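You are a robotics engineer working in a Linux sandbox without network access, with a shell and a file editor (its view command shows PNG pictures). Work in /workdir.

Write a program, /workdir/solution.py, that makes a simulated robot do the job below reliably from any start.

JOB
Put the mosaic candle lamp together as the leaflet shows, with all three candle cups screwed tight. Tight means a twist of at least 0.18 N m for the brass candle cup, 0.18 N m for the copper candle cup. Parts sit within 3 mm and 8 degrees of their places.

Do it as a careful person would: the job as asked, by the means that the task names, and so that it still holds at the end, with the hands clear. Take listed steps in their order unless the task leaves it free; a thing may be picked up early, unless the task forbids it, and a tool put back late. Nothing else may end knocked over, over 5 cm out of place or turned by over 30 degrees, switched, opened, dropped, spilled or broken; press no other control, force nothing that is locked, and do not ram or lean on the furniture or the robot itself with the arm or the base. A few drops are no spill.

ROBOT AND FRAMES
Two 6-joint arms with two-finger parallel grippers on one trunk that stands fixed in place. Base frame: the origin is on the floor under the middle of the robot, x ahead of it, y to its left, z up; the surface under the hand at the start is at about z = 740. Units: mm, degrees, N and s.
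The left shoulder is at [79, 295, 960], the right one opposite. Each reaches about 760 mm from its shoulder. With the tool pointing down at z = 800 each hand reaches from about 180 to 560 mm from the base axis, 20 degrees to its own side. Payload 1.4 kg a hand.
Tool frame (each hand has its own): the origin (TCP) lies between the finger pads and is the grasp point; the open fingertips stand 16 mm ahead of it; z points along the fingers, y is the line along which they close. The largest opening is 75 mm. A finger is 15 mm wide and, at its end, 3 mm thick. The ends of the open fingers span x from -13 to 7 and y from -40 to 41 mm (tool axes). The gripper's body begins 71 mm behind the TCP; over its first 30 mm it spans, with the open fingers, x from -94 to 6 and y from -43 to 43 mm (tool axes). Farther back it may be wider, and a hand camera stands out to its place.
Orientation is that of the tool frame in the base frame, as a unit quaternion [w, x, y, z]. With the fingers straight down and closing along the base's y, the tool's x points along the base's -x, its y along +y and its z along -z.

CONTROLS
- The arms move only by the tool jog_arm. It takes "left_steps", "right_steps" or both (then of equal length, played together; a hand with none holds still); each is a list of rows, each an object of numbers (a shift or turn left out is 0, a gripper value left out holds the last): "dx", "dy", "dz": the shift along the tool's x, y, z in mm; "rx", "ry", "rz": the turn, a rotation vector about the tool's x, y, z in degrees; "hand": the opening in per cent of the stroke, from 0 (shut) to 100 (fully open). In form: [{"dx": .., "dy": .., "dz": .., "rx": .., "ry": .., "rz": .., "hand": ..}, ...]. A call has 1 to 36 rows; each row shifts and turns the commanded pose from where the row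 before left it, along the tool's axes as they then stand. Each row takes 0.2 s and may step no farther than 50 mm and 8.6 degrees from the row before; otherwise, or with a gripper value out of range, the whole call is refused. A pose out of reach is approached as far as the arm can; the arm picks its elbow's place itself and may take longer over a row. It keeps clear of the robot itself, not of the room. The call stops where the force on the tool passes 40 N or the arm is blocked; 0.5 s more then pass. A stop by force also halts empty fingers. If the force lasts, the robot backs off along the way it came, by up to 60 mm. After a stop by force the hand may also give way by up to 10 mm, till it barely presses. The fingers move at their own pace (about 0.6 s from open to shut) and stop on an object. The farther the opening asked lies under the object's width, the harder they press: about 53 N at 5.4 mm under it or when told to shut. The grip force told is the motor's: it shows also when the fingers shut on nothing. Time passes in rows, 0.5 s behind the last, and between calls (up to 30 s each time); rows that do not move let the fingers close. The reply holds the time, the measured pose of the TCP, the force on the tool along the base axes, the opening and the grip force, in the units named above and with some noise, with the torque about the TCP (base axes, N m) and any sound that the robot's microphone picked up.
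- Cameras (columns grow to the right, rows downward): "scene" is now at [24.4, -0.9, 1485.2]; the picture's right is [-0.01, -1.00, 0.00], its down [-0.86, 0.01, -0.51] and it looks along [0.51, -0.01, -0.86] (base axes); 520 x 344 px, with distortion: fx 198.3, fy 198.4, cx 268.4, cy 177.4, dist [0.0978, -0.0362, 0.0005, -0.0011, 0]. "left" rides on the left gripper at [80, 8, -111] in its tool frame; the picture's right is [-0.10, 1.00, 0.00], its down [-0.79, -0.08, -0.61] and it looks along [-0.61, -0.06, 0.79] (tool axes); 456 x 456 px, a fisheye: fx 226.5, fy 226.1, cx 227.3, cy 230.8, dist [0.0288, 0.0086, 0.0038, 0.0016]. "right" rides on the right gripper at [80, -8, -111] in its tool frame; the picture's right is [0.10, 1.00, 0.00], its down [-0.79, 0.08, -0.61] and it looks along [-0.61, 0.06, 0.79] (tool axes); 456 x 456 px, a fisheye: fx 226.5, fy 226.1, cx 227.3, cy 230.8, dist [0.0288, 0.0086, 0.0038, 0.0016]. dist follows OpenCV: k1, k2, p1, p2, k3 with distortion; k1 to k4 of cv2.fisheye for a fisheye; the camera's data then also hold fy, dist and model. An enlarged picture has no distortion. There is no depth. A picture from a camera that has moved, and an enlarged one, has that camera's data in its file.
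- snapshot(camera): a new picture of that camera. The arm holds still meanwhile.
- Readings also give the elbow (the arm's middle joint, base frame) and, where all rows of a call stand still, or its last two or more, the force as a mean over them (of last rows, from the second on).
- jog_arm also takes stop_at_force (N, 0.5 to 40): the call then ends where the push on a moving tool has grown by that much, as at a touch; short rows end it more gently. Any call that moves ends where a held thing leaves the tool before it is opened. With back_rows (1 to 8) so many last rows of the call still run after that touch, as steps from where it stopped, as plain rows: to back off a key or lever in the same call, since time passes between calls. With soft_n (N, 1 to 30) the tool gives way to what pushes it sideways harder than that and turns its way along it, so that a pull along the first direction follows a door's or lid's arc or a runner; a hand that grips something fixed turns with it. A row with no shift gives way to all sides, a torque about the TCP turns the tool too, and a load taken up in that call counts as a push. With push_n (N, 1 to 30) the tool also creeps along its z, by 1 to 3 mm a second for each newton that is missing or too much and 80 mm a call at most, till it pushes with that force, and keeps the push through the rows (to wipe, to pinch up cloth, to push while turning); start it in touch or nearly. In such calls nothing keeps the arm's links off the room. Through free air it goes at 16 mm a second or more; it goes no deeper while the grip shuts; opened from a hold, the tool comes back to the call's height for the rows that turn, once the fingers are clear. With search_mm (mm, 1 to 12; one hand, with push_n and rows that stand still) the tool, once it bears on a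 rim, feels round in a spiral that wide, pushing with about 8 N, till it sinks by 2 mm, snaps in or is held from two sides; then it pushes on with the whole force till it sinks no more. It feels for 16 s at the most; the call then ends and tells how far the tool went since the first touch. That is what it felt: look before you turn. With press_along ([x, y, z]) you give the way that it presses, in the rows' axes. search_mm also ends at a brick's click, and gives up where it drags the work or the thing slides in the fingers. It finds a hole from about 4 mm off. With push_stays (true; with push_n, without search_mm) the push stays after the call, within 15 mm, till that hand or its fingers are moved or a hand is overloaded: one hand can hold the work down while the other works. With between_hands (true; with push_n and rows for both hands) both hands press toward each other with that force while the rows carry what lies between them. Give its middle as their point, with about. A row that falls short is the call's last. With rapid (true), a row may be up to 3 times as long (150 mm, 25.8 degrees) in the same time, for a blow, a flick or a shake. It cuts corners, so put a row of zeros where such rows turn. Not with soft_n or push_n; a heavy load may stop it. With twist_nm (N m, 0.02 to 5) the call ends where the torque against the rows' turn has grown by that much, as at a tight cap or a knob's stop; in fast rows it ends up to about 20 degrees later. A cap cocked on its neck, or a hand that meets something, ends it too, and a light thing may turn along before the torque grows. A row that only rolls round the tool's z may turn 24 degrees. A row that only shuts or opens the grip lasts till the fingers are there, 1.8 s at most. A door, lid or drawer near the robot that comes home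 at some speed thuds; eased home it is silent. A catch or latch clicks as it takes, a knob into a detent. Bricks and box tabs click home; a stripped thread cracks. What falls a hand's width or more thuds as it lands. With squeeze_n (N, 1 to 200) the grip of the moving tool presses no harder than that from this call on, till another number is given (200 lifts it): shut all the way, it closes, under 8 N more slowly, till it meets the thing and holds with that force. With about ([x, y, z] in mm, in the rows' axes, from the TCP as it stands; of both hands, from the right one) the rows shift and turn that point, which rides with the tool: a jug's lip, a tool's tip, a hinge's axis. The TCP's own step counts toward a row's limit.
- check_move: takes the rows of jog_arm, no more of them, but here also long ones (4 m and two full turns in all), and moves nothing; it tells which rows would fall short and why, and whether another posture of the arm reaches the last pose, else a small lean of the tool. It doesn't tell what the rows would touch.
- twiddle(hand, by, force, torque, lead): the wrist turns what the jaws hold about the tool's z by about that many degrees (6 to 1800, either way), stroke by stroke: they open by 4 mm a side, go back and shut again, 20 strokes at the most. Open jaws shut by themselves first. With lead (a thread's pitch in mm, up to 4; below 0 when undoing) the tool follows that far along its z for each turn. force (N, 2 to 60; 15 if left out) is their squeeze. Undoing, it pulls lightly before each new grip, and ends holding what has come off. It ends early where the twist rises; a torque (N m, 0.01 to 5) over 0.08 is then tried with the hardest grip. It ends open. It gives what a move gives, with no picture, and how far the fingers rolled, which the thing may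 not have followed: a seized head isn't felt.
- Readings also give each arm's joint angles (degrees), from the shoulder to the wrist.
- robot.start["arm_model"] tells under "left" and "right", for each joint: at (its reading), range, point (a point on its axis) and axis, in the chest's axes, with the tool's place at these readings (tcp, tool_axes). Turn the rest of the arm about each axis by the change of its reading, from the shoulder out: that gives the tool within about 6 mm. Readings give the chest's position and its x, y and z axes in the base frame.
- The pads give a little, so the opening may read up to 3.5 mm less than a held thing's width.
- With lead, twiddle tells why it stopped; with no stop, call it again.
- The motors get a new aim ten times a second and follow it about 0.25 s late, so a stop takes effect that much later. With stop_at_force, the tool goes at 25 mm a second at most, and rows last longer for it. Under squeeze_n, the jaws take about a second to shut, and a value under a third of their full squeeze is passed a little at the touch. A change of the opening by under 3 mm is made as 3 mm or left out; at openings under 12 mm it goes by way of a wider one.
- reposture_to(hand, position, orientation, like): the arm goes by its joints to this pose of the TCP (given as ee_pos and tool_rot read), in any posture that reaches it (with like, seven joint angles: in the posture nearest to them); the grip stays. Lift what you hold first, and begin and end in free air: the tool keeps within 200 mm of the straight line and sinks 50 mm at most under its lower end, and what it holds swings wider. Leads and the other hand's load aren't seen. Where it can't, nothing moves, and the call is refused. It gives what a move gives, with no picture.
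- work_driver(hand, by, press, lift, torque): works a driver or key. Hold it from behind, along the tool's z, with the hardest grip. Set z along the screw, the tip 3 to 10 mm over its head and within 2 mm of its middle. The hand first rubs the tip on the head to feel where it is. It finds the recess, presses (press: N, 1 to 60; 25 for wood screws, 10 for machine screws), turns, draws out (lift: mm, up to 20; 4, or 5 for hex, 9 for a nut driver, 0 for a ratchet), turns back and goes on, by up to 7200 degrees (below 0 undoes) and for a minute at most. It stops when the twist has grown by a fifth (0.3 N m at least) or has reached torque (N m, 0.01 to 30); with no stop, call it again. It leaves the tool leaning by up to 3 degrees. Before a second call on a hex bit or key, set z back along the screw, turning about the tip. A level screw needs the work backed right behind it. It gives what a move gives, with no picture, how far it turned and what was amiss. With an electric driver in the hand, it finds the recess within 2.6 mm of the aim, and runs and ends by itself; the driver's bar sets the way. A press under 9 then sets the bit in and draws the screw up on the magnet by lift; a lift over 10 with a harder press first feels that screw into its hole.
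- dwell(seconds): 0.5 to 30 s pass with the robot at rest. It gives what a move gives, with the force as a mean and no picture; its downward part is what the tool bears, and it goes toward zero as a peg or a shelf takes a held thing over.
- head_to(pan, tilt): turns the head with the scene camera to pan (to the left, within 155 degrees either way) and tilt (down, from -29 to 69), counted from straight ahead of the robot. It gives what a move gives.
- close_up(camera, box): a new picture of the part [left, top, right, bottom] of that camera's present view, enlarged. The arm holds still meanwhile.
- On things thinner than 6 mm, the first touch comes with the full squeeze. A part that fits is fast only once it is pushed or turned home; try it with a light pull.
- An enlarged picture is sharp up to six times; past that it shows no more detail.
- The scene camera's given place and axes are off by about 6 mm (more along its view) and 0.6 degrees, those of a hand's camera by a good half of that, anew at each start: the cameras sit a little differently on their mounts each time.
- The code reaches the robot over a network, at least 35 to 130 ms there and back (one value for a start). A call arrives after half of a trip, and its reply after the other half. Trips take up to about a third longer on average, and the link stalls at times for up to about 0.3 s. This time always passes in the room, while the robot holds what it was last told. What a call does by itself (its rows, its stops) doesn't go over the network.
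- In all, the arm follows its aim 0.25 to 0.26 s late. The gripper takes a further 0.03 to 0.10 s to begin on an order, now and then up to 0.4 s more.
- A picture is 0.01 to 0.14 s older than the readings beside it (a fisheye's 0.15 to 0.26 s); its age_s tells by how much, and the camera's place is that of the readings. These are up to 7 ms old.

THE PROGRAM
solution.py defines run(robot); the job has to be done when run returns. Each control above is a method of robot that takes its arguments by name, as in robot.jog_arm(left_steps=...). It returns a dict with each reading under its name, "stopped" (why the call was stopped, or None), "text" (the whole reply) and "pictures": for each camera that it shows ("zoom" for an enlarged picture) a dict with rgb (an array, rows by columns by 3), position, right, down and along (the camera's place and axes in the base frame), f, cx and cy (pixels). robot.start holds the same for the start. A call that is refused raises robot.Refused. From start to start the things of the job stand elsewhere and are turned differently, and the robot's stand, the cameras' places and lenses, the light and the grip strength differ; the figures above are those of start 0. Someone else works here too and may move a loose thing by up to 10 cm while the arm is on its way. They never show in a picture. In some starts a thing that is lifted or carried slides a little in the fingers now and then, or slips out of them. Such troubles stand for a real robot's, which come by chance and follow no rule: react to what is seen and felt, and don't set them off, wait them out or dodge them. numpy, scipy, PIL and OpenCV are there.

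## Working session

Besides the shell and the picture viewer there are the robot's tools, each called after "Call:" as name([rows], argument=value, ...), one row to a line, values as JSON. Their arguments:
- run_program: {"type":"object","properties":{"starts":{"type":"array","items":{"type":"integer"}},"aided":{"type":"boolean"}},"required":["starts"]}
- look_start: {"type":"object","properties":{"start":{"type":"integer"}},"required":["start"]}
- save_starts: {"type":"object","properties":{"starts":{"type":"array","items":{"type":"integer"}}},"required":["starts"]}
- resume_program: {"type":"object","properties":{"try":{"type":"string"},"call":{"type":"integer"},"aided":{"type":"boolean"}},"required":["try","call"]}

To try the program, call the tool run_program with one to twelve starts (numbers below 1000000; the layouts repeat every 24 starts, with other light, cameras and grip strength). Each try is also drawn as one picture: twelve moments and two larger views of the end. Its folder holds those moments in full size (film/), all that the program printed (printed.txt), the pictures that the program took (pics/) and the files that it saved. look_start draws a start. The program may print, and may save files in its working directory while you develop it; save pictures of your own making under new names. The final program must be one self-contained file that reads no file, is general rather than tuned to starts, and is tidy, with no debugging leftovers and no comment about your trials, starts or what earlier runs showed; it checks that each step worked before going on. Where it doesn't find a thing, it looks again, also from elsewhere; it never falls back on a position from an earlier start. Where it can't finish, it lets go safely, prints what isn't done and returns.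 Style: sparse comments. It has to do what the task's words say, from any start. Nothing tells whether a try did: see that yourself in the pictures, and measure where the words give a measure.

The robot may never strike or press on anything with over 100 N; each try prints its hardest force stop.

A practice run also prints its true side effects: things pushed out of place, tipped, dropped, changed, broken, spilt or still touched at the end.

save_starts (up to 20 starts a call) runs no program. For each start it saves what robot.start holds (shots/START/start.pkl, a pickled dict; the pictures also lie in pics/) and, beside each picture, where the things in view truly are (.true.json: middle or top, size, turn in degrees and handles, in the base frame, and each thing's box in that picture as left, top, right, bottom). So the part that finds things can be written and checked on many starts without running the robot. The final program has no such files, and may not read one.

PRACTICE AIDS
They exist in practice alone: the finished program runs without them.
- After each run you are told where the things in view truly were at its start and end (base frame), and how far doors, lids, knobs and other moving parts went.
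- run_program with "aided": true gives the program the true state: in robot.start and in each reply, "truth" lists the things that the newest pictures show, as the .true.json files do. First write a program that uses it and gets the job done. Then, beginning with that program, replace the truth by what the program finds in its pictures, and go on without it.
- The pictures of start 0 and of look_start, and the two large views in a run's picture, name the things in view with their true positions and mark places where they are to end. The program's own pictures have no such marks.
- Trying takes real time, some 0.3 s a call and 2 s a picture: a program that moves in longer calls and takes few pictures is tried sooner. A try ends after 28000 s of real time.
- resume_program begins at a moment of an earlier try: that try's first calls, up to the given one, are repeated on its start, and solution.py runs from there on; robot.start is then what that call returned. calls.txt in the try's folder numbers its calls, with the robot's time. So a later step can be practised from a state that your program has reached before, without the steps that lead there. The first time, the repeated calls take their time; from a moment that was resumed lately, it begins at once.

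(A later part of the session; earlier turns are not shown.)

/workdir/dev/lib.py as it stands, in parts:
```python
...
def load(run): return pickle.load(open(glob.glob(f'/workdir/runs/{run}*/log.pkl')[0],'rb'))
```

```bash
cd /workdir; cat src/30_vision.py src/40_belief.py
```

```text
# ---------------------------------------------------------------- fitting shapes to pictures

COLOUR_AXES = np.array([[1, 0, -1], [-.65, 1.3, -.65], [.2, .2, .2]], np.float32).T
FINGER = np.array([(x, y, z) for x, z, thick in ((7, 16, 3), (-6, 16, 3), (7, -8, 7), (7, -70, 27), (-94, -70, 27), (-94, -58, 9))
                   for y in (0, thick)], float)
HOUSING = np.array([(x, y, z) for x in (-94, 7) for y in (-60, 60) for z in (-70, -200)], float)


def sample(image, U):
    U = U.astype(np.float32)
    return cv2.remap(image, U[..., 0], U[..., 1], cv2.INTER_LINEAR, borderMode=cv2.BORDER_REPLICATE)


def hull_planes(corners, margin):
    planes = ConvexHull(corners).equations
    return planes[:, :3], planes[:, 3] - margin


class View:
    """A picture with its camera; screens are convex bodies (the own gripper) that hide what lies behind."""

    def __init__(self, picture, frame=HERE, screens=()):
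        self.picture, self.rgb, self.screens = picture, picture["rgb"], screens
        u, _, v = np.linalg.svd(np.c_[picture["right"], picture["down"], picture["along"]])
        self.T = frame @ pose(picture["position"], u @ v)
        self.f, self.middle = picture["f"], np.array([picture["cx"], picture["cy"]])
        self.size = np.array(self.rgb.shape[1::-1])
        self.layers = {}

    @property
    def eye(self):
        return self.T[:3, 3]

    def layer(self, blur):
        if blur not in self.layers:
            self.layers[blur] = cv2.GaussianBlur(self.rgb.astype(np.float32), (0, 0), blur) @ COLOUR_AXES
        return self.layers[blur]

    def project(self, X):
        v = (X - self.eye) @ self.T[:3, :3]
        model, k = self.picture.get("model"), self.picture.get("dist")
        if model == "fisheye":
            a = np.arctan2(norm(v[..., :2], axis=-1), v[..., 2])[..., None]
            flat = unit(v[..., :2]) * a * np.polyval([*k[::-1], 1], a * a)
        else:
            flat = v[..., :2] / np.maximum(v[..., 2:], 1)
            if model == "radial":
                flat = flat * np.polyval([k[1], k[0], 1], np.minimum((flat ** 2).sum(-1, keepdims=True), 2.6))
        return flat * [self.f, self.picture.get("fy", self.f)] + self.middle

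    def shows(self, X, border=4):
        U = self.project(X)
        seen = ((U > border) & (U < self.size - border)).all(-1)
        if self.picture.get("model") == "fisheye":
            seen &= norm(U - self.middle, axis=-1) < 215
        for normals, offsets in self.screens:
            here, there = X @ normals.T + offsets, normals @ self.eye + offsets
            t = here / (here - there + 1e-12)
            enter = np.where(there < here, t, 0).max(1).clip(0)
            leave = np.where(there > here, t, 1).min(1).clip(max=1)
            seen &= enter >= leave
        return seen

    def probe(self, U, across, reach):
        """Distance to the likeliest edge along each normal, and how clear that edge is."""
        pace = max(1, round(reach / 8))
        k = np.arange(-np.ceil(reach / pace) - 2, np.ceil(reach / pace) + 3) * pace
        line = U[:, None] + across[:, None] * k[:, None]
        along = across[:, None, ::-1] * [1, -1] * pace
        colour = sum(sample(self.layer(.8 * pace), line + along * w) for w in (-1.5, 0, 1.5)) / 3
        light = colour[..., 2].mean(1, keepdims=True) / .6 + 25
        slope, k = norm(colour[:, 2:] - colour[:, :-2], axis=2) / light, k[1:-1]
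        peak = (slope[:, 1:-1] >= slope[:, 2:]) & (slope[:, 1:-1] > slope[:, :-2])
        score = np.minimum(slope[:, 1:-1], .3) * peak * np.exp(-1.4 * (k[1:-1] / reach) ** 2)
        i, j = np.arange(len(U)), score.argmax(1) + 1
        a, b, c = slope[i, j - 1], slope[i, j], slope[i, j + 1]
        offset = k[j] + pace * np.clip(.5 * (a - c) / np.minimum(a - 2 * b + c, -1e-9), -.5, .5)
        return offset, np.clip((b - .02) / .07, 0, 1) * (score.max(1) > 0)

    def slide(self, U, across, reach):
        """Shift of the whole outline, in pixels, that lays it best on the picture's edges."""
        pace = max(1, round(reach / 24))
        F = self.layer(.9 * pace)
        F = F / (cv2.blur(F[..., 2], (6 * pace + 1,) * 2)[..., None] / .6 + 25) * pace / 4
        pick = np.linspace(0, len(U) - 1, min(len(U), 200)).astype(int)
        k = np.arange(-(reach // pace), reach // pace + 1) * pace
        shifts = np.stack(np.meshgrid(k, k), -1).reshape(-1, 2)
        gx, gy = (sample(cv2.Sobel(F, -1, *d), U[pick, None] + shifts) for d in ((1, 0), (0, 1)))
        mx, my = across[pick, 0, None, None], across[pick, 1, None, None]
        score = np.clip(norm(gx * mx + gy * my, axis=2) - norm(gx * my - gy * mx, axis=2), 0, .15).mean(0)
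        return shifts[(score * (1 - .15 * (norm(shifts, axis=1) / max(reach, 1)) ** 2)).argmax()]


def solids(kind, T):
    return [(shape, T @ offset) for shape, offset in SHAPES[kind]]


def outline(view, bodies, others=(), border=4):
    """Edge points and tangents of the bodies that the view should show."""
    out = [np.zeros((0, 6))]
    for shape, T in bodies:
        eye = apply(inv(T), view.eye)
        middle = (shape.low + shape.high) / 2
        span = norm(shape.high - shape.low) / 2 * view.f / max(norm(eye - middle), 30)
        if (np.abs(view.project(apply(T, middle)) - view.size / 2) < view.size / 2 + 2 * span - min(border, 0)).all():
            E = shape.edges(eye, max(.7, 4.5 * norm(eye - middle) / view.f))
            out.append(np.c_[apply(T, E[:, :3]), E[:, 3:] @ T[:3, :3].T])
    E = np.vstack(out)
    E = E[view.shows(E[:, :3], border)]
    for shape, T in [*bodies, *others]:
        back = inv(T)
        E = E[~hides(shape, apply(back, E[:, :3]), apply(back, view.eye))]
    return E


def imaged(view, E):
    U = view.project(E[:, :3])
    return U, unit((view.project(E[:, :3] + .1 * E[:, 3:]) - U)[:, ::-1] * [1, -1])


class Fit:
    """Rigid motion M that lays the bodies on the pictures' edges. The prior is the covariance of
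    that motion about the pivot; search is how far off, in mm, the bodies may appear."""

    def __init__(self, views, bodies, pivot, prior, search=0, fixed=(), moving=(), start=HERE):
        self.M, self.pivot, self.match, self.count = start, np.asarray(pivot, float), 0.0, 0
        self.views, self.bodies, self.fixed, self.moving = views, bodies, fixed, moving
        self.prior = np.linalg.inv(prior if np.ndim(prior) == 2 else np.diag(np.square(prior, dtype=float)))
        self.info = np.zeros((6, 6))
        if search:
            self.jump(views[0], search)
        for stage in ((9, 6), (5, 4), (3, 3)):
            edges = [self.edges(view) for view in views]
            self.count = sum(map(len, edges))
            if self.count < 12:
                return
            for reach in stage:
                self.step(edges, reach)

    def edges(self, view, border=4):
        moved = [[(shape, self.M @ T) for shape, T in group] for group in (self.bodies, self.moving)]
        E, back = outline(view, moved[0], [*moved[1], *self.fixed], border), inv(self.M)
        return np.c_[apply(back, E[:, :3]), E[:, 3:] @ back[:3, :3].T]

    def moved(self, E):
        return np.c_[apply(self.M, E[:, :3]), E[:, 3:] @ self.M[:3, :3].T]

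    def jump(self, view, search):
        E = self.moved(self.edges(view, -20))
        if len(E) >= 12:
            scale = np.mean((E[:, :3] - view.eye) @ view.T[:3, 2]) / view.f
            self.M = pose(view.T[:3, :2] @ view.slide(*imaged(view, E), search / scale) * scale) @ self.M

    def step(self, edges, reach):
        centre, rows = apply(self.M, self.pivot), []
        for view, E in zip(self.views, edges):
            if len(E):
                E = self.moved(E)
                U, across = imaged(view, E)
                J = np.stack([((view.project(E[:, :3] + .01 * a) - U) * across).sum(1) * 100 for a in np.eye(3)], 1)
                rows.append(np.c_[J, np.cross(E[:, :3] - centre, J), np.c_[view.probe(U, across, reach)]])
        rows = np.vstack(rows)
        J, offset, clear = rows[:, :6], rows[:, 6], rows[:, 7]
        x, done = np.zeros(6), twist(self.M, self.pivot)
        for width in (1, .6, .4, .4, .4):
            w = clear / (1 + ((offset - J @ x) / (reach * width)) ** 2) ** 2 * (1.5 / reach) ** 2
            self.info = J.T @ (J * w[:, None])
            x = np.linalg.solve(self.info + self.prior, J.T @ (w * offset) - self.prior @ done)
        self.M = nudge(x, centre) @ self.M
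        self.match = float((clear * (np.abs(offset - J @ x) < 1.3)).mean())

    @property
    def cov(self):
        return np.linalg.inv(self.info + self.prior)


def gripper_screens(tool, gap):
    fingers = [(FINGER + [0, gap / 2, 0]) * [1, s, 1] for s in (1, -1)]
    return [hull_planes(apply(tool, corners), 1.2) for corners in (*fingers, HOUSING)]


# ---------------------------------------------------------------- what is known of arms, cameras and things

# Per arm: joint offsets, sag of the two wrist joints, the arm's mount, the hand camera's mount.
ARM_GUESS = np.r_[np.zeros(6), rad([.45, .5]), 0, 0, 0, 0, rad(-1), 0, np.zeros(6)]
ARM_DOUBT = np.r_[rad([.7, 1, 1.3, 2.5, 2, 2, .3, .3]), 15, 10, 6, rad([.4, .4, .5]), 2.5, 2.5, 3.5, rad([.3, .3, .3])]
SCENE_DOUBT = np.r_[5, 5, 9, rad([.5, .5, .5])]
LENS = np.array([80, 0, -111.0])


def droop(side, q, x):
    """True less read joint angles."""
    F = frames(side, q)
    weight = apply(F[6], [[-35, 0, -115]])[..., 0, :]
    load = [np.cross(weight - F[j][..., :3, 3], -EZ)[..., None, :] @ axis[..., None] / 100
            for j, axis in ((3, F[3][..., :3, 1]), (4, side * F[4][..., :3, 2]))]
    return x[:6] + (load[0] * x[6] * np.eye(6)[3] + load[1] * x[7] * np.eye(6)[4])[..., 0, :]


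def true_tool(side, q, x):
    return nudge(x[8:14], shoulder(side)) @ frames(side, q + droop(side, q, x))[6]


class Belief:
    """Kalman filter over the errors of arms and cameras and the places (x, y, turn) of things."""

    def __init__(self):
        self.x, self.P = np.zeros(0), np.zeros((0, 0))

    def add(self, guess, doubt):
        first = len(self.x)
        self.x, self.P = np.r_[self.x, guess], np.pad(self.P, (0, len(guess)))
        slot = np.arange(first, len(self.x))
        self.reset(slot, guess, doubt)
        return slot

    def reset(self, slot, guess, doubt):
        self.x[slot], self.P[slot], self.P[:, slot] = guess, 0, 0
        self.P[slot, slot] = np.square(doubt)

    def slopes(self, slot, model, pivot):
        """How the twist of a modelled pose about the pivot depends on the state."""
        H, x = np.zeros((6, len(self.x))), self.x[slot]
        back = inv(model(x))
        H[:, slot] = np.transpose([twist(model(x + d) @ back, pivot) for d in np.eye(len(x)) * 1e-5]) * 1e5
        return H

    def learn(self, H, spread, found, left):
        """Takes in a twist that was expected within spread and is now known within left."""
        gain = self.P @ H.T @ np.linalg.inv(spread)
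        self.x = self.x + gain @ found
        self.P = self.P - gain @ (spread - left) @ gain.T
        self.P = (self.P + self.P.T) / 2
```

```bash
cd /workdir; cat src/50_robot.py src/60_things.py
```

```text
# ---------------------------------------------------------------- arms and cameras

STROKE = 75.0


class Rig:
    """The link to the robot, with its newest readings."""

    def __init__(self, robot):
        self.robot, self.reply, self.belief = robot, robot.start, Belief()
        self.arms = [Arm(self, name) for name in SIDE]
        self.head = Head(self)

    def call(self, name, **arguments):
        try:
            reply = getattr(self.robot, name)(**arguments)
        except self.robot.Refused as refusal:
            raise Trouble(f"{name} refused: {refusal}") from None
        if "left_ee_pos" in reply:
            self.reply = reply
        return reply

    def picture(self, camera, box=None):
        if box is None:
            return self.call("snapshot", camera=camera)["pictures"][camera]
        return self.call("close_up", camera=camera, box=[int(b) for b in box])["pictures"]["zoom"]


class Camera:
    """Takes pictures and places them where the camera is believed to be."""

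    def view(self, picture):
        read = View(picture).T
        view = View(picture, screens=self.screens())
        view.camera, view.slot, view.model = self, self.slot, self.model(read)
        view.T = view.model(self.rig.belief.x[self.slot])
        return view

    def blind_view(self):
        view = View(self.sample, screens=self.screens())
        view.T = self.model(self.camera_read)(self.rig.belief.x[self.slot])
        return view

    def snapshot(self):
        return self.view(self.rig.picture(self.name))

    def close_up(self, points):
        wide = self.blind_view()
        U = wide.project(points)
        half = np.clip(((U.max(0) - U.min(0)) / wide.size).max() / 2, 1 / 12, .36) * wide.size
        middle = np.clip((U.max(0) + U.min(0)) / 2, half + 1, wide.size - half - 1)
        return self.view(self.rig.picture(self.name, np.r_[middle - half, middle + half]))


class Head(Camera):
    def __init__(self, rig):
        self.rig, self.name, self.sample = rig, "scene", rig.reply["pictures"]["scene"]
        self.slot = rig.belief.add(np.zeros(6), SCENE_DOUBT)

    @property
    def camera_read(self):
        return View(self.sample).T

    def model(self, read):
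        return lambda x: read @ nudge(x, np.zeros(3))

    def screens(self):
        return []

    def turn(self, pan, tilt):
        self.rig.call("head_to", pan=pan, tilt=tilt)
        self.rig.call("dwell", seconds=.5)
        self.sample = self.rig.picture("scene")
        return self.view(self.sample)


class Arm(Camera):
    def __init__(self, rig, name):
        self.rig, self.name, self.side, self.sample = rig, name, SIDE[name], rig.reply["pictures"][name]
        self.mount, self.aim, self.load = inv(self.read) @ View(self.sample).T, self.read, None
        belief = rig.belief
        self.slot = belief.add(ARM_GUESS, ARM_DOUBT)
        # The readings are truest in the middle of the arm's own side of the table.
        middle = pose([430, 300 * self.side, 800]) @ DOWN
        q = joints(self.side, middle)[0]
        H = belief.slopes(self.slot, lambda x: true_tool(self.side, q, x), middle[:3, 3])[:3]
        belief.learn(H, H @ belief.P @ H.T + 9 * np.eye(3), (middle - true_tool(self.side, q, self.errors))[:3, 3], 0)

    def reading(self, key):
        return self.rig.reply[f"{self.name}_{key}"]

    @property
    def read(self):
        return pose(self.reading("ee_pos"), Rotation.from_quat(np.roll(self.reading("tool_rot"), -1)).as_matrix())

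    @property
    def q(self):
        return joints(self.side, self.read)[0]

    @property
    def gap(self):
        return self.reading("finger_gap")

    @property
    def errors(self):
        return self.rig.belief.x[self.slot]

    @property
    def tool(self):
        return true_tool(self.side, self.q, self.errors)

    @property
    def camera_read(self):
        return self.read @ self.mount

    def model(self, read):
        q = joints(self.side, read @ inv(self.mount))[0]
        return lambda x: true_tool(self.side, q, x) @ nudge(x[14:], LENS) @ self.mount

    def screens(self):
        return gripper_screens(self.tool, self.gap)

    def solve(self, T):
        """Joint readings at which the tool truly stands at T, and the room left to the limits."""
        x = self.errors
        q, room = joints(self.side, inv(nudge(x[8:14], shoulder(self.side))) @ T, lambda q: droop(self.side, q, x))
        return q, room

    def reading_at(self, T):
        return frames(self.side, self.solve(T)[0])[6]

    def play(self, path, opening=None, rest=1, **options):
        """Commands these poses (as read) row by row; tells why it stopped early, if it did."""
        path = np.array([self.aim, *path])
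        steps = inv(path[:-1]) @ path[1:]
        rows = [dict(zip(("dx", "dy", "dz", "rx", "ry", "rz"), map(float, [*s[:3, 3], *deg(rotvec(s))]))) for s in steps]
        rows += [{"dz": 0.0} for _ in range(rest)]
        if opening is not None:
            rows[0]["hand"] = float(np.clip(opening / STROKE, 0, 1) * 100)
        for first in range(0, len(rows), 36):
            stopped = self.rig.call("jog_arm", **{self.name + "_steps": rows[first:first + 36]}, **options)["stopped"]
            if stopped:
                break
        self.aim = self.read if stopped or "push_n" in options else path[-1]
        return stopped

    def shift(self, start, end, pace=25, **options):
        """Moves the command along a straight line by as much as takes the tool from start to end."""
        count = int(max(norm((end - start)[:3, 3]) / pace, deg(norm(rotvec(inv(start) @ end))) / 7)) + 1
        path = self.reading_at(between(start, end, np.arange(count + 1) / count))
        return self.play(path[1:] @ inv(path[0]) @ self.aim, **options)

    def line(self, T, **options):
        return self.shift(self.tool, T, **options)

    def miss(self, T):
        d = inv(T) @ self.tool
        return norm(d[:3, 3]) + deg(norm(rotvec(d)))

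    def settle(self, T, within=1.0, tries=5):
        for _ in range(tries):
            if self.miss(T) < within:
                break
            self.line(T)

    def sweep(self, stations, **options):
        """Moves through these joint angles."""
        path, q = [], self.q
        for goal in stations:
            count = 1
            while True:
                poses = frames(self.side, np.linspace(q, goal, count + 1))[6]
                steps = inv(poses[:-1]) @ poses[1:]
                if norm(steps[:, :3, 3], axis=1).max() < 36 and deg(norm(rotvec(steps), axis=1)).max() < 7.5:
                    break
                count += 1
            path, q = [*path, *poses[1:]], goal
        lag = between(inv(self.read) @ self.aim, HERE, np.minimum(np.arange(1, len(path) + 1) / 6, 1))
        stopped = self.play(np.array(path) @ lag, rest=3, **options)
        self.aim = between(self.aim, self.read, .3)
        return stopped

    def fingers(self, opening, **options):
        self.play([], opening, **options)


# ---------------------------------------------------------------- things, and looking at them

PLAY = np.square([.5, .5, .4, *rad([.12, .12, .12])])


class Thing:
    """A part. It lies on the table (at its own place), rides on the lamp, or is in a hand;
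    seat is its pose on that carrier."""

    def __init__(self, belief, kind, colour, place, seat=HERE, doubt=(10, 10, .2)):
        self.belief, self.kind, self.colour = belief, kind, colour
        self.slot, self.seat, self.carrier = belief.add(place, doubt), seat, None

    def __str__(self):
        return f"{self.colour} {self.kind}".strip()

    def model(self, x):
        return pose([x[0], x[1], TABLE]) @ spin(2, x[2]) @ self.seat

    @property
    def T(self):
        if self.carrier is None:
            return self.model(self.belief.x[self.slot])
        return (self.carrier.tool if isinstance(self.carrier, Arm) else self.carrier.T) @ self.seat

    @property
    def bodies(self):
        return solids(self.kind, self.T)

    @property
    def middle(self):
        return apply(self.T, [0, 0, HEIGHT[self.kind] / 2])

    def corners(self, margin=0):
        low, high = np.array(EXTENT[self.kind]) + [[-margin], [margin]]
        return apply(self.T, np.where(np.indices((2, 2, 2)).reshape(3, -1).T, high, low))


def sight(belief, views, thing, bodies, pivot, others=(), search=0, slack=0):
    """Fits the bodies, which go with the thing, to views taken from one place."""
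    view = views[0]
    for each in views:
        each.T = each.model(belief.x[each.slot])
    H = belief.slopes(thing.slot, thing.model, pivot) - belief.slopes(view.slot, view.model, pivot)
    spread = H @ belief.P @ H.T + np.diag(PLAY + np.square(slack))
    fit = Fit(views, bodies, pivot, spread, search, others)
    fit.lesson = H, spread, twist(fit.M, pivot), np.linalg.inv(fit.info / 4 + fit.prior)
    return fit
```

```bash
cd /workdir; cat src/65_space.py src/70_plan.py; cat dev/exp.py dev/lib.py dev/mock.py
```

```text
# ---------------------------------------------------------------- free space

# Upright blocks with rounded corners: x, half length, half width, corner radius, bottom, top.
BLOCKS = {
    "foot": [(0, 0, 0, 72, 0, 12), (0, 0, 0, 66, 12, 17), (0, 0, 0, 50, 17, 25), (0, 0, 0, 22, 25, 32), (0, 4, 4, 0, 32, 114), (0, 0, 0, 4, 114, 173)],
    "bell": [(0, 0, 0, 21.8, 0, 15), (0, 0, 0, 16, 15, 26)],
    "ball": [(0, 0, 0, 25, 0, 38), (0, 0, 0, 19, 38, 44)],
    "bar": [(0, 95, 7.5, 0, 0, 12), (0, 15, 16, 0, 0, 12), *[(x, 0, 0, r, 0, top) for x in (-95, 95) for r, top in ((16, 12), (4, 25))]],
    "column": [(0, 0, 0, 14, 0, 45)],
    "pan": [(0, 0, 0, 30, 0, 12)],
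    "cup": [(0, 0, 0, 14, 0, 34)],
    "candle": [(0, 0, 0, 9.2, 0, 45)],
    "shade": [(0, 0, 0, 30, 0, 62), (0, 0, 0, 26, 62, 80)],
}
# The robot's platform, shoulders and mast: x, y, heading, half length, half width, corner radius, bottom, top.
ROBOT_BODY = np.array([(0, 0, 0, 180, 450, 5, 600, 862), (60, 300, 0, 0, 0, 80, 840, 1030), (60, -300, 0, 0, 0, 80, 840, 1030),
                       (-60, 0, 0, 0, 0, 70, 840, 1500)], float)


def blocks(kind, T, pad=0):
    if T[2, 2] > .9:
        rows = [(*apply(T, [x, 0, 0])[:2], heading(T[:3, 0]), a, b, r, T[2, 3] + z0, T[2, 3] + z1) for x, a, b, r, z0, z1 in BLOCKS[kind]]
    else:
        low, high = EXTENT[kind]
        middle, half = apply(T, (low + high) / 2), (high - low) / 2
        turn = heading(T[:3, 2 if abs(T[2, 2]) < .7 and kind != "bar" else 0])
        a, b, c = np.abs(spin(2, -turn)[:3, :3] @ T[:3, :3]) @ half
        rows = [(*middle[:2], turn, a, b, 0, middle[2] - c, middle[2] + c)]
    return np.array(rows, float) + [0, 0, 0, 0, 0, pad, -pad, pad]


def skin(kind):
    """Points on a part's outside, as spheres (x, y, z, radius)."""
    out = []
    for x, a, b, r, z0, z1 in BLOCKS[kind]:
        if r:
            turn = np.linspace(0, 2 * np.pi, int(r * .45) + 4, endpoint=False)
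            ring = np.c_[x + r * np.cos(turn), r * np.sin(turn)]
        else:
            ring = [(x + u, v) for u in np.linspace(-a, a, int(a / 7) + 2) for v in (-b, b)]
        out += [(*p, z, 0) for p in ring for z in np.linspace(z0, z1, int((z1 - z0) / 25) + 2)]
    return np.array(out, float)


def finger_spheres():
    out = []
    for z in (14.5, 9, 2, -6, -16, -28, -42, -54, -64):
        back = np.interp(-z, [-16, 0, 42, 60], [-6, -14, -50, -94])
        r = np.interp(-z, [-16, 8, 70], [3, 7, 27]) / 2
        for x in np.linspace(7 - min(r, 6), back + min(r, 6), int((7 - back) / (9 - z / 6)) + 2):
            out += [(x, y, z, min(r, 6)) for y in {min(r, 6), 2 * r - min(r, 6)}]
    return np.array(out)


SKIN = {kind: skin(kind) for kind in BLOCKS}
FINGER_SPHERES = finger_spheres()
PALM_SPHERES = np.array(
    [(x, y, -78, 8) for x in np.linspace(-88, 0, 7) for y in np.linspace(-38, 38, 6)]
    + [(x, y, -92, 12) for x in (-84, -44, -4) for y in (-33, 0, 33)]
    + [(-44, 0, -118, 34), (-44, 0, -180, 72), (90, -6, -120, 17), (90, 6, -120, 17)]
    + [(x, 0, -128, 8) for x in range(-5, 80, 12)], float)


def hand_spheres(opening):
    finger = FINGER_SPHERES + [0, opening / 2, 0, 0]
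    return np.vstack([finger, finger * [1, -1, 1, 1], PALM_SPHERES])


def carried(spheres, T):
    X = apply(T, spheres[:, :3])
    return np.concatenate([X, np.broadcast_to(spheres[:, 3:], X.shape[:-1] + (1,))], -1)


def forearm(side, q):
    elbow, wrist = (F[:, None, :3, 3] for F in frames(side, q)[2:4])
    X = elbow + (wrist - elbow) * np.linspace(0, 1, 5)[:, None]
    return np.concatenate([X, X[..., :1] * 0 + 55], -1)


def gaps(S, rows, far=40):
    """Least distance from each set of spheres to each block, up to far."""
    out, shape = np.full((len(S), len(rows)), float(far)), S.shape[:2]
    x, y, z, size = np.ascontiguousarray(S.reshape(-1, 4).T, np.float32)
    low, owner = z - size, np.repeat(np.arange(shape[0]), shape[1])
    for k, (cx, cy, turn, a, b, r, z0, z1) in enumerate(rows):
        i = np.flatnonzero(low < z1 + far)
        i = i[np.maximum(np.abs(x[i] - cx), np.abs(y[i] - cy)) - size[i] < a + b + r + far]
        if len(i):
            dx, dy, c, s = x[i] - cx, y[i] - cy, np.cos(turn), np.sin(turn)
            u, v = np.abs(dx * c + dy * s) - a, np.abs(dy * c - dx * s) - b
            flat = np.hypot(u.clip(0), v.clip(0)) + np.maximum(u, v).clip(max=0) - r
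            high = np.maximum(z0 - z[i], z[i] - z1)
            np.minimum.at(out[:, k], owner[i], np.hypot(flat.clip(0), high.clip(0)) + np.maximum(flat, high).clip(max=0) - size[i])
    return out


def clearance(S, rows, far=40):
    return gaps(S, rows, far).min(1, initial=far)


def over_table(S):
    return (S[..., 2] - S[..., 3]).min(-1) - TABLE


# ---------------------------------------------------------------- choosing grips and places

NEVER = 1e3
TURNS = spin(2, rad(np.arange(0, 360, 10.0)))
# Per kind: height on the part, the point along the finger that meets it, and the width there.
HOLDS = {
    "foot": [(90, 0, 8), (104, 0, 8)],
    "bell": [(5, 11, 43)],
    "ball": [(22, 0, 50), (24, 10, 50)],
    "bar": [(6, 11, 32)],
    "column": [(22, 0, 28), (40, 9, 28)],
    "pan": [(7, 11, 59.5)],
    "cup": [(22, 8, 27)],
    "candle": [(32, 9, 18), (35, 12, 18)],
    "shade": [(39, 0, 60), (76, 9, 45)],
}
# Tilts of the hand with which a part may go onto the lamp: least, best, most.
FITTING_TILT = {"bell": (-30, -22, -15), "ball": (-30, -20, -10), "bar": (-15, -5, 0), "column": (-10, 5, 30), "pan": (-15, 0, 35),
                "cup": (0, 0, 0), "candle": (-15, 0, 40), "shade": (-10, 10, 60)}


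class Grip:
    """A way of holding a part: T is the tool's pose in the part's frame."""

    def __init__(self, T, width, cost=0.0, fitting=NEVER, spare=14):
        self.T, self.width, self.cost, self.fitting = T, width, cost, fitting
        self.opening = min(width + spare, STROKE)


def pinch(height, tilt, depth, middle=1):
    return up(height) @ aimed(0, rad(tilt)) @ pose([-middle, 0, -depth])


def off_table(T):
    return up(max(0, 2 - (apply(T, FINGER_SPHERES[:, :3])[:, 2] - FINGER_SPHERES[:, 3]).min())) @ T


def grips(kind, lying=False):
    out = []
    if lying:
        height, depth, width = HOLDS[kind][0]
        depth = 12 if kind == "candle" else 8
        for tilt in (-150, -140, -125, -110, -90, -70, -55, -48, -44, -40, -32):
            out += [Grip(pinch(height, t, depth), width, abs(tilt + 90) / 200) for t in (tilt, -tilt)]
        if HEIGHT[kind] < 46:
            across = up(HEIGHT[kind] / 2) @ spin(1, -np.pi / 2) @ spin(2, np.pi / 2)
            out += [Grip(across @ spin(1, flip) @ spin(2, turn) @ pinch(0, tilt, depth), HEIGHT[kind], 1.5)
                    for tilt in (0, 25, 45, 52, 58) for flip in (0, np.pi) for turn in (0, np.pi)]
        return out
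    low, best, high = FITTING_TILT.get(kind, (0, 0, -1))
    for k, (height, depth, width) in enumerate(HOLDS[kind]):
        for tilt in {best, -30, -15, 0, 15, 30, 42, 50, 56, 61, 65, 72}:
            fits = k == 0 and low <= tilt <= high and kind != "cup"
            out.append(Grip(off_table(pinch(height, tilt, depth)), width, k + abs(tilt) / 100, abs(tilt - best) / 25 if fits else NEVER))
    if kind == "cup":
        out.append(Grip(pinch(27, 0, 0, 0), 28, 0, 0))
    return out


def bar_end_grips():
    return [Grip(pose([x, 0, 0]) @ spin(2, rad(turn)) @ off_table(pinch(6, tilt, 11)), 32, abs(turn) / 60)
            for x in (-ARM_REACH, ARM_REACH) for turn in (-30, -15, 0, 15, 30) for tilt in (15, 30, 42, 50)]


def likenesses(kind, T):
    """Poses that a part at T may be taken to have, and what each costs."""
    if kind == "bar":
        return T @ TURNS[::18], np.zeros(2)
    if T[2, 2] > .9:
        return T @ TURNS, np.abs(wrap(np.arange(0, 360, 10), 90)) / 30 * (kind == "foot")
    level = T @ spin(2, heading(T[2, :2])) @ TURNS[::18]
    middle = apply(T, [0, 0, HEIGHT[kind] / 2])
    askew = np.array([0, -20, 20, -40, 40])
    return np.vstack([nudge(np.r_[np.zeros(5), rad(a)], middle) @ level for a in askew]), np.repeat(np.abs(askew) / 4, 2)


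def effort(arm, tools, opening, rows, lifts, load=None, care=1):
    """Cost of having the tool at each of these poses and at these heights above them."""
    cost = np.full(len(tools), NEVER)
    hand = hand_spheres(opening)
    ok = np.flatnonzero(over_table(carried(hand, tools)) > 1)
    if len(ok):
        q, room = arm.solve(up(np.array(lifts, float))[:, None] @ tools[ok])
        ok, q, room = ok[room.min(0) > 0], q[:, room.min(0) > 0], room.min(0)[room.min(0) > 0]
    if len(ok):
        clear = np.full(len(ok), 40.0)
        for lift, angles in zip(lifts, q):
            S = carried(hand if load is None else np.vstack([hand, load]), up(lift) @ tools[ok])
            clear = np.minimum(clear, clearance(np.concatenate([S, forearm(arm.side, angles)], 1), rows, 16))
        cost[ok] = np.where(clear > 0, care * 25 / (np.minimum(room, 30) + 3) + 12 / (clear.clip(0) + 2), NEVER)
    return cost
from lib import *
import json,time
class Tap:
    def __init__(s,robot): s.robot=robot;s.start=robot.start;s.Refused=robot.Refused;s.log=[('start',{},robot.start)];s.truth=robot.start.get('truth')
    def __getattr__(s,n):
        def f(**k):
            r=getattr(s.robot,n)(**k);s.log.append((n,k,r));s.truth=r.get('truth') or s.truth
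            if r.get('stopped'): say('   STOP',len(s.log)-1,n,r['stopped'])
            return r
        return f
    def save(s): pickle.dump(s.log,open('log.pkl','wb'))
def say(*a):
    with open('notes.txt','a') as f: print(*a,file=f)
def things_from_truth(rig,truth):
    out=[]
    for t in truth:
        k=kind_of(t['name']);seat=HERE;x=[*t['centre'][:2],rad(t['yaw'])]
        if k=='cup': seat=up(13.5)@spin(1,rad(88))@up(-17)
        th=Thing(rig.belief,k,t['name'].split()[0],x,seat,(.6,.6,.02));out.append(th)
    return out
def tw(v): return np.r_[v[:3],deg(v[3:])].round(2)
def show(name,views,bodies,M=HERE,others=()):
    save([draw(v,moved(M,bodies),others,sc=1.5) for v in views],name+'.png')
def freeze(rig,th,name='state'):
    tap=rig.robot;rig.robot=None;pickle.dump((rig,th),open(name+'.pkl','wb'));rig.robot=tap;say('FROZEN',name,'at call',len(tap.log)-1)
def thaw(tap,path):
    rig,th=pickle.load(open(path,'rb'));rig.robot=tap;return rig,th
class X:
    def __init__(s,rig,th): s.rig,s.th,s.b,s.tap=rig,th,rig.belief,rig.robot
    def near(s,kind,p=(0,0)): return min([t for t in s.th if t.kind==kind],key=lambda t:norm(t.T[:2,3]-p))
    def look(s,arm,t,name,search=0,bodies=None,pts=None,pivot=None,learn=True):
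        v=arm.close_up(t.corners(search+4) if pts is None else pts);B=bodies or t.bodies
        oth=[x for o in s.th if o is not t and (bodies is None or o.carrier is not t) for x in o.bodies]
        f=sight(s.b,[v],t,B,t.middle if pivot is None else pivot,oth,search);show(name,[v],B,f.M,oth)
        say('look',name,'%.2f'%f.match,tw(f.lesson[2]),'sd',tw(np.sqrt(np.diag(f.cov))))
        if f.match>.4 and learn: s.b.learn(*f.lesson)
        return f
    def held(s,arm,t,name,sd=(2,2,2,.03,.03,.03)):
        v=arm.close_up(t.corners(5));f=Fit([v],t.bodies,t.middle,sd,4);show(name,[v],t.bodies,f.M);say('held',name,'%.2f'%f.match,tw(twist(f.M,t.middle)))
        if f.match>.4: t.seat=inv(arm.tool)@f.M@t.T
    def go(s,arm,T):
        q,room=arm.solve(T);assert room>1,(room,deg(q));arm.sweep([q])
    def truth(s,k): return [(t['centre'],t['yaw'],t['tilt']) for t in s.tap.truth if k in t['name']]
    def state(s,arm,T,tag=''): say(tag,'miss',tw(twist(arm.tool@inv(T),T[:3,3])),'F',arm.reading('wrist_force'),arm.reading('ft_torque'),'gap',arm.gap)
import glob,pickle,os,sys
_src=''.join(open(f).read() for f in sorted(glob.glob('/workdir/src/*.py')))
open('/tmp/all_src.py','w').write(_src)
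exec(compile(_src,'/tmp/all_src.py','exec'))
np.set_printoptions(precision=2,suppress=True,linewidth=170)
def kind_of(n): return [k for k in ('pan','ball','bell','column','cup','candle','shade','foot','bar') if k in n][0]
def tool_of(r,h):
    w,x,y,z=r[h+'_tool_rot'];return pose(r[h+'_ee_pos'],Rotation.from_quat([x,y,z,w]).as_matrix())
def true_pose(t):
    k=kind_of(t['name']);T=pose([*t['centre'][:2],740.])@spin(2,rad(t['yaw']))
    return T
def draw(v,bodies,others=(),sc=2,im=None,col=(255,0,255)):
    if im is None: im=cv2.resize(v.rgb,None,fx=sc,fy=sc,interpolation=cv2.INTER_CUBIC)
    E=outline(v,bodies,others)
    for u in v.project(E[:,:3]): cv2.circle(im,tuple(np.round(((u+.5)*sc-.5)*16).astype(int)),16,col,-1,cv2.LINE_AA,4)
    return im
def moved(M,B): return [(s,M@T) for s,T in B]
def crop(im,u,n=640):
    x=int(np.clip(u[0]-n/2,0,max(0,im.shape[1]-n)));y=int(np.clip(u[1]-n/2,0,max(0,im.shape[0]-n)));return im[y:y+n,x:x+n]
def save(ims,f='/tmp/a.png',cols=3):
    h=max(i.shape[0] for i in ims);w=max(i.shape[1] for i in ims);W=np.zeros((h*((len(ims)+cols-1)//cols),w*min(cols,len(ims)),3),np.uint8)
    for k,i in enumerate(ims): W[k//cols*h:k//cols*h+i.shape[0],k%cols*w:k%cols*w+i.shape[1]]=i
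    cv2.imwrite(f,W[...,::-1])
def load(run): return pickle.load(open(glob.glob(f'/workdir/runs/{run}*/log.pkl')[0],'rb'))
import sys,pickle,json,runpy,copy,os
sys.path.insert(0,'/workdir/dev')
from lib import *
class Mock:
    class Refused(Exception): pass
    def __init__(s,n):
        s.start=pickle.load(open(f'/workdir/shots/{n}/start.pkl','rb'));s.start['truth']=json.load(open(f'/workdir/shots/{n}/pics/000_scene.true.json'))['things']
        s.r={k:v for k,v in s.start.items() if k!='pictures'};s.r['left_mean force']=s.r['right_mean force']=[0,0,0];s.calls=0
        s.mount={h:inv(tool_of(s.r,h))@View(s.start['pictures'][h]).T for h in SIDE}
    def reply(s): s.calls+=1;return copy.deepcopy(s.r)
    def jog_arm(s,**k):
        for h in SIDE:
            T=tool_of(s.r,h)
            assert len(k.get(h+'_steps',[]))<=36
            for w in k.get(h+'_steps',[]):
                d=[w.get(a,0) for a in ('dx','dy','dz')];t=[w.get(a,0) for a in ('rx','ry','rz')]
                assert norm(d)<=50 and (norm(t)<=8.6 or k.get('rapid') or (t[0]==t[1]==0 and abs(t[2])<=24)),w
                T=T@pose(d,Rotation.from_rotvec(rad(t)).as_matrix())
                if joints(SIDE[h],T)[1]<-3: print('mock: unreachable',h,T[:3,3],deg(joints(SIDE[h],T)[0]))
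                if 'hand' in w: s.r[h+'_finger_gap']=.75*w['hand']
            s.r[h+'_ee_pos']=list(T[:3,3]);x=Rotation.from_matrix(T[:3,:3]).as_quat();s.r[h+'_tool_rot']=[x[3],*x[:3]]
        return s.reply()
    def pic(s,c):
        p=dict(s.start['pictures'][c]);p['rgb']=p['rgb']*0
        if c in SIDE:
            T=tool_of(s.r,c)@s.mount[c];p.update(position=T[:3,3],right=T[:3,0],down=T[:3,1],along=T[:3,2])
        return p
    def snapshot(s,camera): s.calls+=1;return dict(pictures={camera:s.pic(camera)},truth=s.start['truth'])
    def close_up(s,camera,box): s.calls+=1;return dict(pictures={'zoom':s.pic(camera)},truth=s.start['truth'])
    def __getattr__(s,n): return lambda **k:s.reply()
if __name__=='__main__':
    os.makedirs('/tmp/mock',exist_ok=True);os.chdir('/tmp/mock')
    for n in sys.argv[1:]:
        if os.path.exists('notes.txt'): os.remove('notes.txt')
        m=Mock(int(n));runpy.run_path('/workdir/solution.py')['run'](m);print(n,m.calls)
```

```bash
cd /workdir; cat solution.py; ls runs; ls runs/014_start3; python3 - <<'E'
import json
t=json.load(open('shots/0/pics/000_scene.true.json'))
for x in t['things']: print(x)
print({k:v for k,v in t.items() if k!='things'})
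E
```

```text
import sys; sys.path.insert(0,'/workdir/dev')
from exp import *
def run(robot):
    tap=Tap(robot);rig=Rig(tap);b=rig.belief;L,R=rig.arms
    th=things_from_truth(rig,tap.truth);x=X(rig,th);foot=th[0];bar=x.near('bar')
    def vis(arm,name,n=3,s=6):
        v=arm.blind_view();c=[t for t in th if t.kind not in('cup','bar','foot') and v.shows(t.corners()).all() and abs(v.project(t.middle)-228).max()<150]
        for i,t in enumerate(sorted(c,key=lambda t:norm(t.middle-v.eye))[:n]): x.look(arm,t,f'{name}{i}',s if i==0 else 5)
    try:
        R.line(up(20)@R.tool);x.go(R,pose([230,-480,1050])@aimed(rad(-45),rad(20)))
        L.line(up(20)@L.tool);x.go(L,pose([420,300,920])@aimed(0,rad(5)));vis(L,'a',3,25)
        x.go(L,pose([430,250,900])@aimed(rad(90),rad(-25)));vis(L,'b',2,10)
        x.go(L,pose([450,300,900])@aimed(rad(-90),rad(-25)));vis(L,'c',2)
        x.go(L,pose([400,280,880])@aimed(0,rad(40)));vis(L,'d',2)
        for gap in (75,40,0):
            L.fingers(gap,rest=3);v=L.close_up(apply(L.tool,[[0,-gap/2-8,20],[0,gap/2+8,20],[-20,0,-20],[10,0,-20]]))
            pickle.dump((v.picture,v.T,L.tool,L.gap),open(f'fing{gap}.pkl','wb'))
        pan=x.near('pan',(447,292))
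        for tilt in (0,-25,40):
            G=pose([320,280,775])@aimed(rad(0 if tilt>=0 else 70),rad(tilt))
            x.go(L,up(70)@G);L.line(G,rest=3);x.look(L,pan,f't{tilt}',3) if L.blind_view().shows(pan.middle[None])[0] else say('unseen')
            out=[]
            for z in np.arange(764,746,-1.5):
                T=up(z-775)@G;L.shift(T@HERE if 0 else up(1.5)@T,T,rest=2);out.append((round(L.tool[2,3]-740,1),L.reading('wrist_force')[2]))
            L.shift(T,up(-6)@T,rest=2);out.append((round(L.tool[2,3]-740,1),L.reading('wrist_force')[2]))
            say('touch',tilt,[(float(a),c) for a,c in out]);L.line(up(70)@G)
        # bar by its end
        L.fingers(55)
        G=bar.T@pose([95,0,19])@aimed(np.pi,rad(20))@pose([3,0,0]);x.go(L,up(70)@G);x.look(L,bar,'bar',5)
        G=bar.T@pose([95,0,20])@aimed(np.pi,rad(20))@pose([3,0,0])@pose([-4,0,0]);L.line(up(20)@G,rest=3);L.line(G,pace=8,rest=2);x.state(L,G,'bar')
        L.fingers(0);x.state(L,G,'shut');L.line(up(60)@G,pace=8,rest=3);x.state(L,up(60)@G,'lifted');L.snapshot();say(x.truth('bar'))
        rig.call('dwell',seconds=8);L.snapshot();say(x.truth('bar'),L.reading('mean force'))
        L.line(G,pace=8);L.fingers(55);L.line(up(60)@G)
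        G=bar.T@pose([0,0,19])@aimed(np.pi,0)@pose([3,0,0]);L.line(up(60)@G,rest=3);x.look(L,bar,'bar2',15)
        G=bar.T@pose([0,0,19])@aimed(np.pi,0)@pose([3,0,0]);L.line(up(20)@G,rest=3);L.line(G,pace=8,rest=2);L.fingers(0);x.state(L,G,'shut')
        L.line(up(60)@G,pace=8,rest=5);x.state(L,up(60)@G,'lifted');L.snapshot();say(x.truth('bar'),L.reading('mean force'))
        L.line(G,pace=8);L.fingers(50);L.line(up(230)@G)
        # foot by the rod
        G=pose(foot.T[:3,3]+[0,0,150])@aimed(rad(-30),rad(20))@pose([3,0,0]);x.go(L,up(70)@G);x.look(L,foot,'foot',5)
        G=pose(foot.T[:3,3]+[0,0,150])@aimed(rad(-30),rad(20))@pose([3,0,0]);L.line(G,pace=10,rest=3);L.fingers(0);x.state(L,G,'shut')
        for dz in (10,10,10,10):
            L.shift(G,up(dz)@G,pace=5,rest=4);x.state(L,G,'lift');L.snapshot();say(x.truth('foot'))
        G2=pose([-70,-40,0])@G;L.shift(G,G2,pace=10,rest=4);x.state(L,G2,'moved');L.snapshot();say(x.truth('foot'))
        L.line(up(-1)@G2,pace=5,rest=3);x.state(L,G2,'down');L.fingers(50);L.line(up(70)@G2)
    finally: tap.save()
002_start1
003_start1
004_start1
005_start3
006_start1
007_start12
007_start17
007_start2
007_start4
008_start17
008_start2
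008_start4
009_start17
009_start4
010_start3
011_start3
012_start3
013_start3
014_start3
a0.png
a1.png
a2.png
b0.png
b1.png
bar.png
bar2.png
c0.png
c1.png
calls.txt
d0.png
d1.png
film
film.png
fing0.pkl
fing40.pkl
fing75.pkl
foot.png
log.pkl
notes.txt
pics
printed.txt
solution.py
t-25.png
t40.png
{'name': 'lamp foot', 'centre': [551.0, 66.0, 826.0], 'size': [144.0, 144.0, 173.0], 'yaw': 158.0, 'tilt': 0, 'foot_top_z': [740.0, 912.0], 'box': [236, 136, 268, 177]}
{'name': 'brass bell', 'centre': [315.0, 102.0, 753.0], 'size': [42.0, 42.0, 26.0], 'yaw': -36.0, 'tilt': 0, 'foot_top_z': [740.0, 766.0], 'box': [235, 206, 247, 218]}
{'name': 'painted ball', 'centre': [444.0, 223.0, 762.0], 'size': [50.0, 50.0, 44.0], 'yaw': 76.0, 'tilt': 0, 'foot_top_z': [740.0, 784.0], 'box': [206, 176, 220, 188]}
{'name': 'arm bar', 'centre': [638.0, 380.0, 752.0], 'size': [222.0, 32.0, 25.0], 'yaw': 91.0, 'tilt': 0, 'foot_top_z': [740.0, 765.0], 'box': [160, 145, 206, 152]}
{'name': 'brass column', 'centre': [314.0, -72.0, 762.0], 'size': [28.0, 28.0, 45.0], 'yaw': -115.0, 'tilt': 0, 'foot_top_z': [740.0, 785.0], 'box': [282, 204, 291, 215]}
{'name': 'drip pan', 'centre': [412.0, 447.0, 746.0], 'size': [60.0, 60.0, 13.0], 'yaw': 72.0, 'tilt': 0, 'foot_top_z': [740.0, 753.0], 'box': [147, 184, 164, 199]}
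{'name': 'short candle', 'centre': [414.0, -78.0, 761.0], 'size': [18.0, 18.0, 43.0], 'yaw': -155.0, 'tilt': 0, 'foot_top_z': [740.0, 783.0], 'box': [284, 183, 289, 191]}
{'name': 'blue mosaic shade', 'centre': [577.0, -92.0, 780.0], 'size': [60.0, 57.0, 80.0], 'yaw': 2.0, 'tilt': 0, 'foot_top_z': [740.0, 820.0], 'box': [281, 143, 291, 162]}
{'name': 'drip pan', 'centre': [262.0, 261.0, 746.0], 'size': [60.0, 60.0, 13.0], 'yaw': 96.0, 'tilt': 0, 'foot_top_z': [740.0, 753.0], 'box': [188, 218, 205, 235]}
{'name': 'short candle', 'centre': [423.0, 157.0, 761.0], 'size': [18.0, 18.0, 43.0], 'yaw': -99.0, 'tilt': 0, 'foot_top_z': [740.0, 783.0], 'box': [226, 182, 232, 190]}
{'name': 'blue mosaic shade', 'centre': [693.0, -252.0, 780.0], 'size': [60.0, 57.0, 80.0], 'yaw': -42.0, 'tilt': 0, 'foot_top_z': [740.0, 820.0]}
{'name': 'drip pan', 'centre': [567.0, 275.0, 746.0], 'size': [60.0, 60.0, 13.0], 'yaw': -1.0, 'tilt': 0, 'foot_top_z': [740.0, 753.0], 'box': [199, 154, 207, 166]}
{'name': 'short candle', 'centre': [382.0, -320.0, 761.0], 'size': [18.0, 18.0, 43.0], 'yaw': 63.0, 'tilt': 0, 'foot_top_z': [740.0, 783.0], 'box': [344, 189, 352, 197]}
{'name': 'red mosaic shade', 'centre': [491.0, -124.0, 780.0], 'size': [60.0, 57.0, 80.0], 'yaw': -101.0, 'tilt': 0, 'foot_top_z': [740.0, 820.0], 'box': [289, 158, 304, 178]}
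{'name': 'brass candle cup', 'centre': [672.0, -86.0, 754.0], 'size': [28.0, 28.0, 34.0], 'yaw': 140.0, 'tilt': 88, 'foot_top_z': [739.0, 768.0], 'box': [281, 135, 289, 145]}
{'name': 'brass candle cup', 'centre': [673.0, -160.0, 754.0], 'size': [28.0, 28.0, 34.0], 'yaw': 72.0, 'tilt': 88, 'foot_top_z': [739.0, 768.0]}
{'time_s': 0.0}
```

View /workdir/start0/pics/000_scene.png

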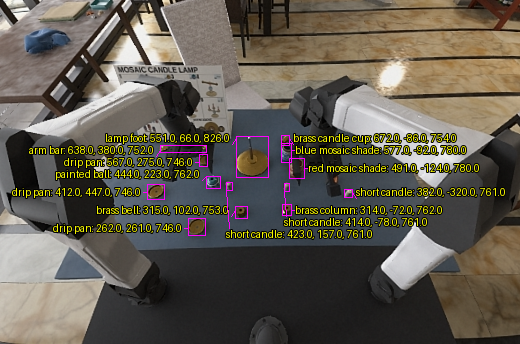

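```bash
cd /workdir; ls runs/009_start4/pics | head -50; cat runs/009_start4/solution.py; cat runs/009_start4/calls.txt | cut -c1-200 | head -50
```

```text
000_left.json
000_left.png
000_right.json
000_right.png
000_scene.json
000_scene.png
007_scene.json
007_scene.png
008_scene.json
008_scene.png
009_zoom.json
009_zoom.png
010_zoom.json
010_zoom.png
011_zoom.json
011_zoom.png
012_zoom.json
012_zoom.png
015_left.json
015_left.png
016_zoom.json
016_zoom.png
017_zoom.json
017_zoom.png
021_left.json
021_left.png
022_zoom.json
022_zoom.png
023_zoom.json
023_zoom.png
027_left.json
027_left.png
028_zoom.json
028_zoom.png
029_zoom.json
029_zoom.png
032_left.json
032_left.png
033_zoom.json
033_zoom.png
034_zoom.json
034_zoom.png
038_left.json
038_left.png
039_zoom.json
039_zoom.png
040_zoom.json
040_zoom.png
043_left.json
043_left.png
import sys; sys.path.insert(0,'/workdir/dev')
from rig import *
def run(robot):
    g=Rig(robot);rng=np.random.default_rng(int(robot.start['left_ee_pos'][0]*10))
    T=robot.start['truth'];F=np.array([t['centre'] for t in T if t['name']=='lamp foot'][0],float)
    def free(h,q):
        p,R,J,_=fk(h,q,True);G=np.vstack([p+GP@R.T,p+np.array([[0,0,-35],[-50,0,-45],[40,0,-125]])@R.T,J[3:5]])
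        return G[:,2].min()>850 and not ((np.linalg.norm(G[:,:2]-F[:2],axis=1)<85)&(G[:,2]<945)).any() and G[:,0].max()<610 and not ((G[:,0]<170)&(G[:,2]<1000)).any() and G[:,0].min()>100 and (G[:,1]*SIDE[h]).min()>-150
    def path(h,q1):
        q0=ik(h,*g.pose(h))[0];return all(free(h,q0+(q1-q0)*t) for t in np.linspace(.1,1,19))
    def park(h): g.joint(h,[230,480*SIDE[h],1050],tool_R(45*SIDE[h],20))
    try:
        for h in SIDE: g.line(h,np.r_[g.pose(h)[0][:2],1005])
        park('left');park('right');g.call('head_to',pan=0,tilt=58);g.snap('scene')
        w=g.snap('scene');f=w['f']
        for b in ([-.72,-.42,0.03,.08],[-.03,-.42,.72,.08],[-.8,-.05,0.02,.5],[-.02,-.05,.8,.5]):
            g.zoom('scene',np.array(b)*f+[w['cx'],w['cy']]*2)
        for h in SIDE:
            n=0;tries=0
            while n<26 and tries<20000:
                tries+=1
                p=np.array([rng.uniform(220,600),SIDE[h]*rng.uniform(-80,450),rng.uniform(870,1020)]);R=tool_R(rng.uniform(-180,180),rng.uniform(-40,55))
                if not ok(h,p,R,5) or not path(h,ik(h,p,R)[0]): continue
                c,C=cam_in_tool(h);c=p+R@c;C=R@C;vis=[]
                for t in T:
                    v=C.T@(np.array(t['centre'])-c);d=np.linalg.norm(v)
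                    if v[2]>.65*d and (v[1]<-.1*d or (v[1]<.1*d and abs(v[0])<.15*d)): vis.append((d,t))
                if len(vis)<5: continue
                g.joint(h,p,R);g.call('dwell',seconds=.5);g.snap(h);n+=1
                vis.sort(key=lambda a:a[0])
                for d,t in vis[:2]: g.zoom_at(h,t['centre'],max(38,226*(max(t['size'])*.6+20)/d))
            q=ik(h,np.array([230,480*SIDE[h],1050.]),tool_R(45*SIDE[h],20))[0]
            for k in range(3):
                if not path(h,q) and ok(h,g.pose(h)[0]+[0,0,40],g.pose(h)[1]): g.line(h,g.pose(h)[0]+[0,0,40])
            park(h)
    finally: g.save()
1 1.0 s jog_arm
2 1.7 s jog_arm
3 3.5 s jog_arm
4 5.9 s jog_arm
5 7.1 s head_to
6 7.1 s snapshot
7 7.2 s snapshot
8 7.3 s close_up
9 7.3 s close_up
10 7.4 s close_up
11 7.5 s close_up
12 10.2 s jog_arm
13 11.3 s dwell
14 11.3 s snapshot
15 11.4 s close_up
16 11.5 s close_up
17 15.9 s jog_arm
18 16.9 s dwell
19 17.0 s snapshot
20 17.1 s close_up
21 17.1 s close_up
22 23.8 s jog_arm
23 24.8 s dwell
24 24.9 s snapshot
25 24.9 s close_up
26 25.0 s close_up
27 26.6 s jog_arm
28 27.6 s dwell
29 27.7 s snapshot
30 27.8 s close_up
31 27.8 s close_up
32 30.8 s jog_arm
33 31.9 s dwell
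34 31.9 s snapshot
35 32.0 s close_up
36 32.1 s close_up
37 34.4 s jog_arm
38 35.4 s dwell
39 35.5 s snapshot
40 35.5 s close_up
41 35.6 s close_up
42 38.0 s jog_arm
43 39.1 s dwell
44 39.1 s snapshot
45 39.2 s close_up
46 39.3 s close_up
47 41.9 s jog_arm
48 42.9 s dwell
49 43.0 s snapshot
50 43.0 s close_up
```

```bash
cd /workdir; python3 - <<'E'
import cv2
for f in ['008_scene','009_zoom','010_zoom','011_zoom','012_zoom']:
    print(f,cv2.imread(f'runs/009_start4/pics/{f}.png').shape)
E
python3 dev/mont.py /tmp/a.png 2 800 runs/009_start4/pics/009_zoom.png runs/009_start4/pics/010_zoom.png runs/009_start4/pics/011_zoom.png runs/009_start4/pics/012_zoom.png; cat dev/mont.py; cat runs/009_start4/pics/009_zoom.json
```

```text
008_scene (344, 520, 3)
009_zoom (347, 520, 3)
010_zoom (347, 520, 3)
011_zoom (347, 520, 3)
012_zoom (347, 520, 3)
import sys,glob,os
from PIL import Image,ImageDraw
def mont(files,out='/tmp/a.png',cols=4,size=456):
    rows=(len(files)+cols-1)//cols
    W=Image.new('RGB',(cols*size,rows*size))
    for k,f in enumerate(files):
        i=Image.open(f).convert('RGB');sc=size/max(i.size);i=i.resize((int(i.size[0]*sc),int(i.size[1]*sc)),Image.LANCZOS)
        ImageDraw.Draw(i).text((3,3),os.path.basename(f),fill=(255,255,0))
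        W.paste(i,((k%cols)*size,(k//cols)*size))
    W.save(out)
if __name__=='__main__':
    mont(sys.argv[4:],sys.argv[1],int(sys.argv[2]),int(sys.argv[3]))
{"position": [26.1, -0.2, 1487.1], "right": [-0.0017, -1.0, 0.0], "down": [-0.8474, 0.0014, -0.531], "along": [0.531, -0.0009, -0.8474], "f": 702.2, "cx": 493.0, "cy": 291.8, "age_s": 0.037}
```

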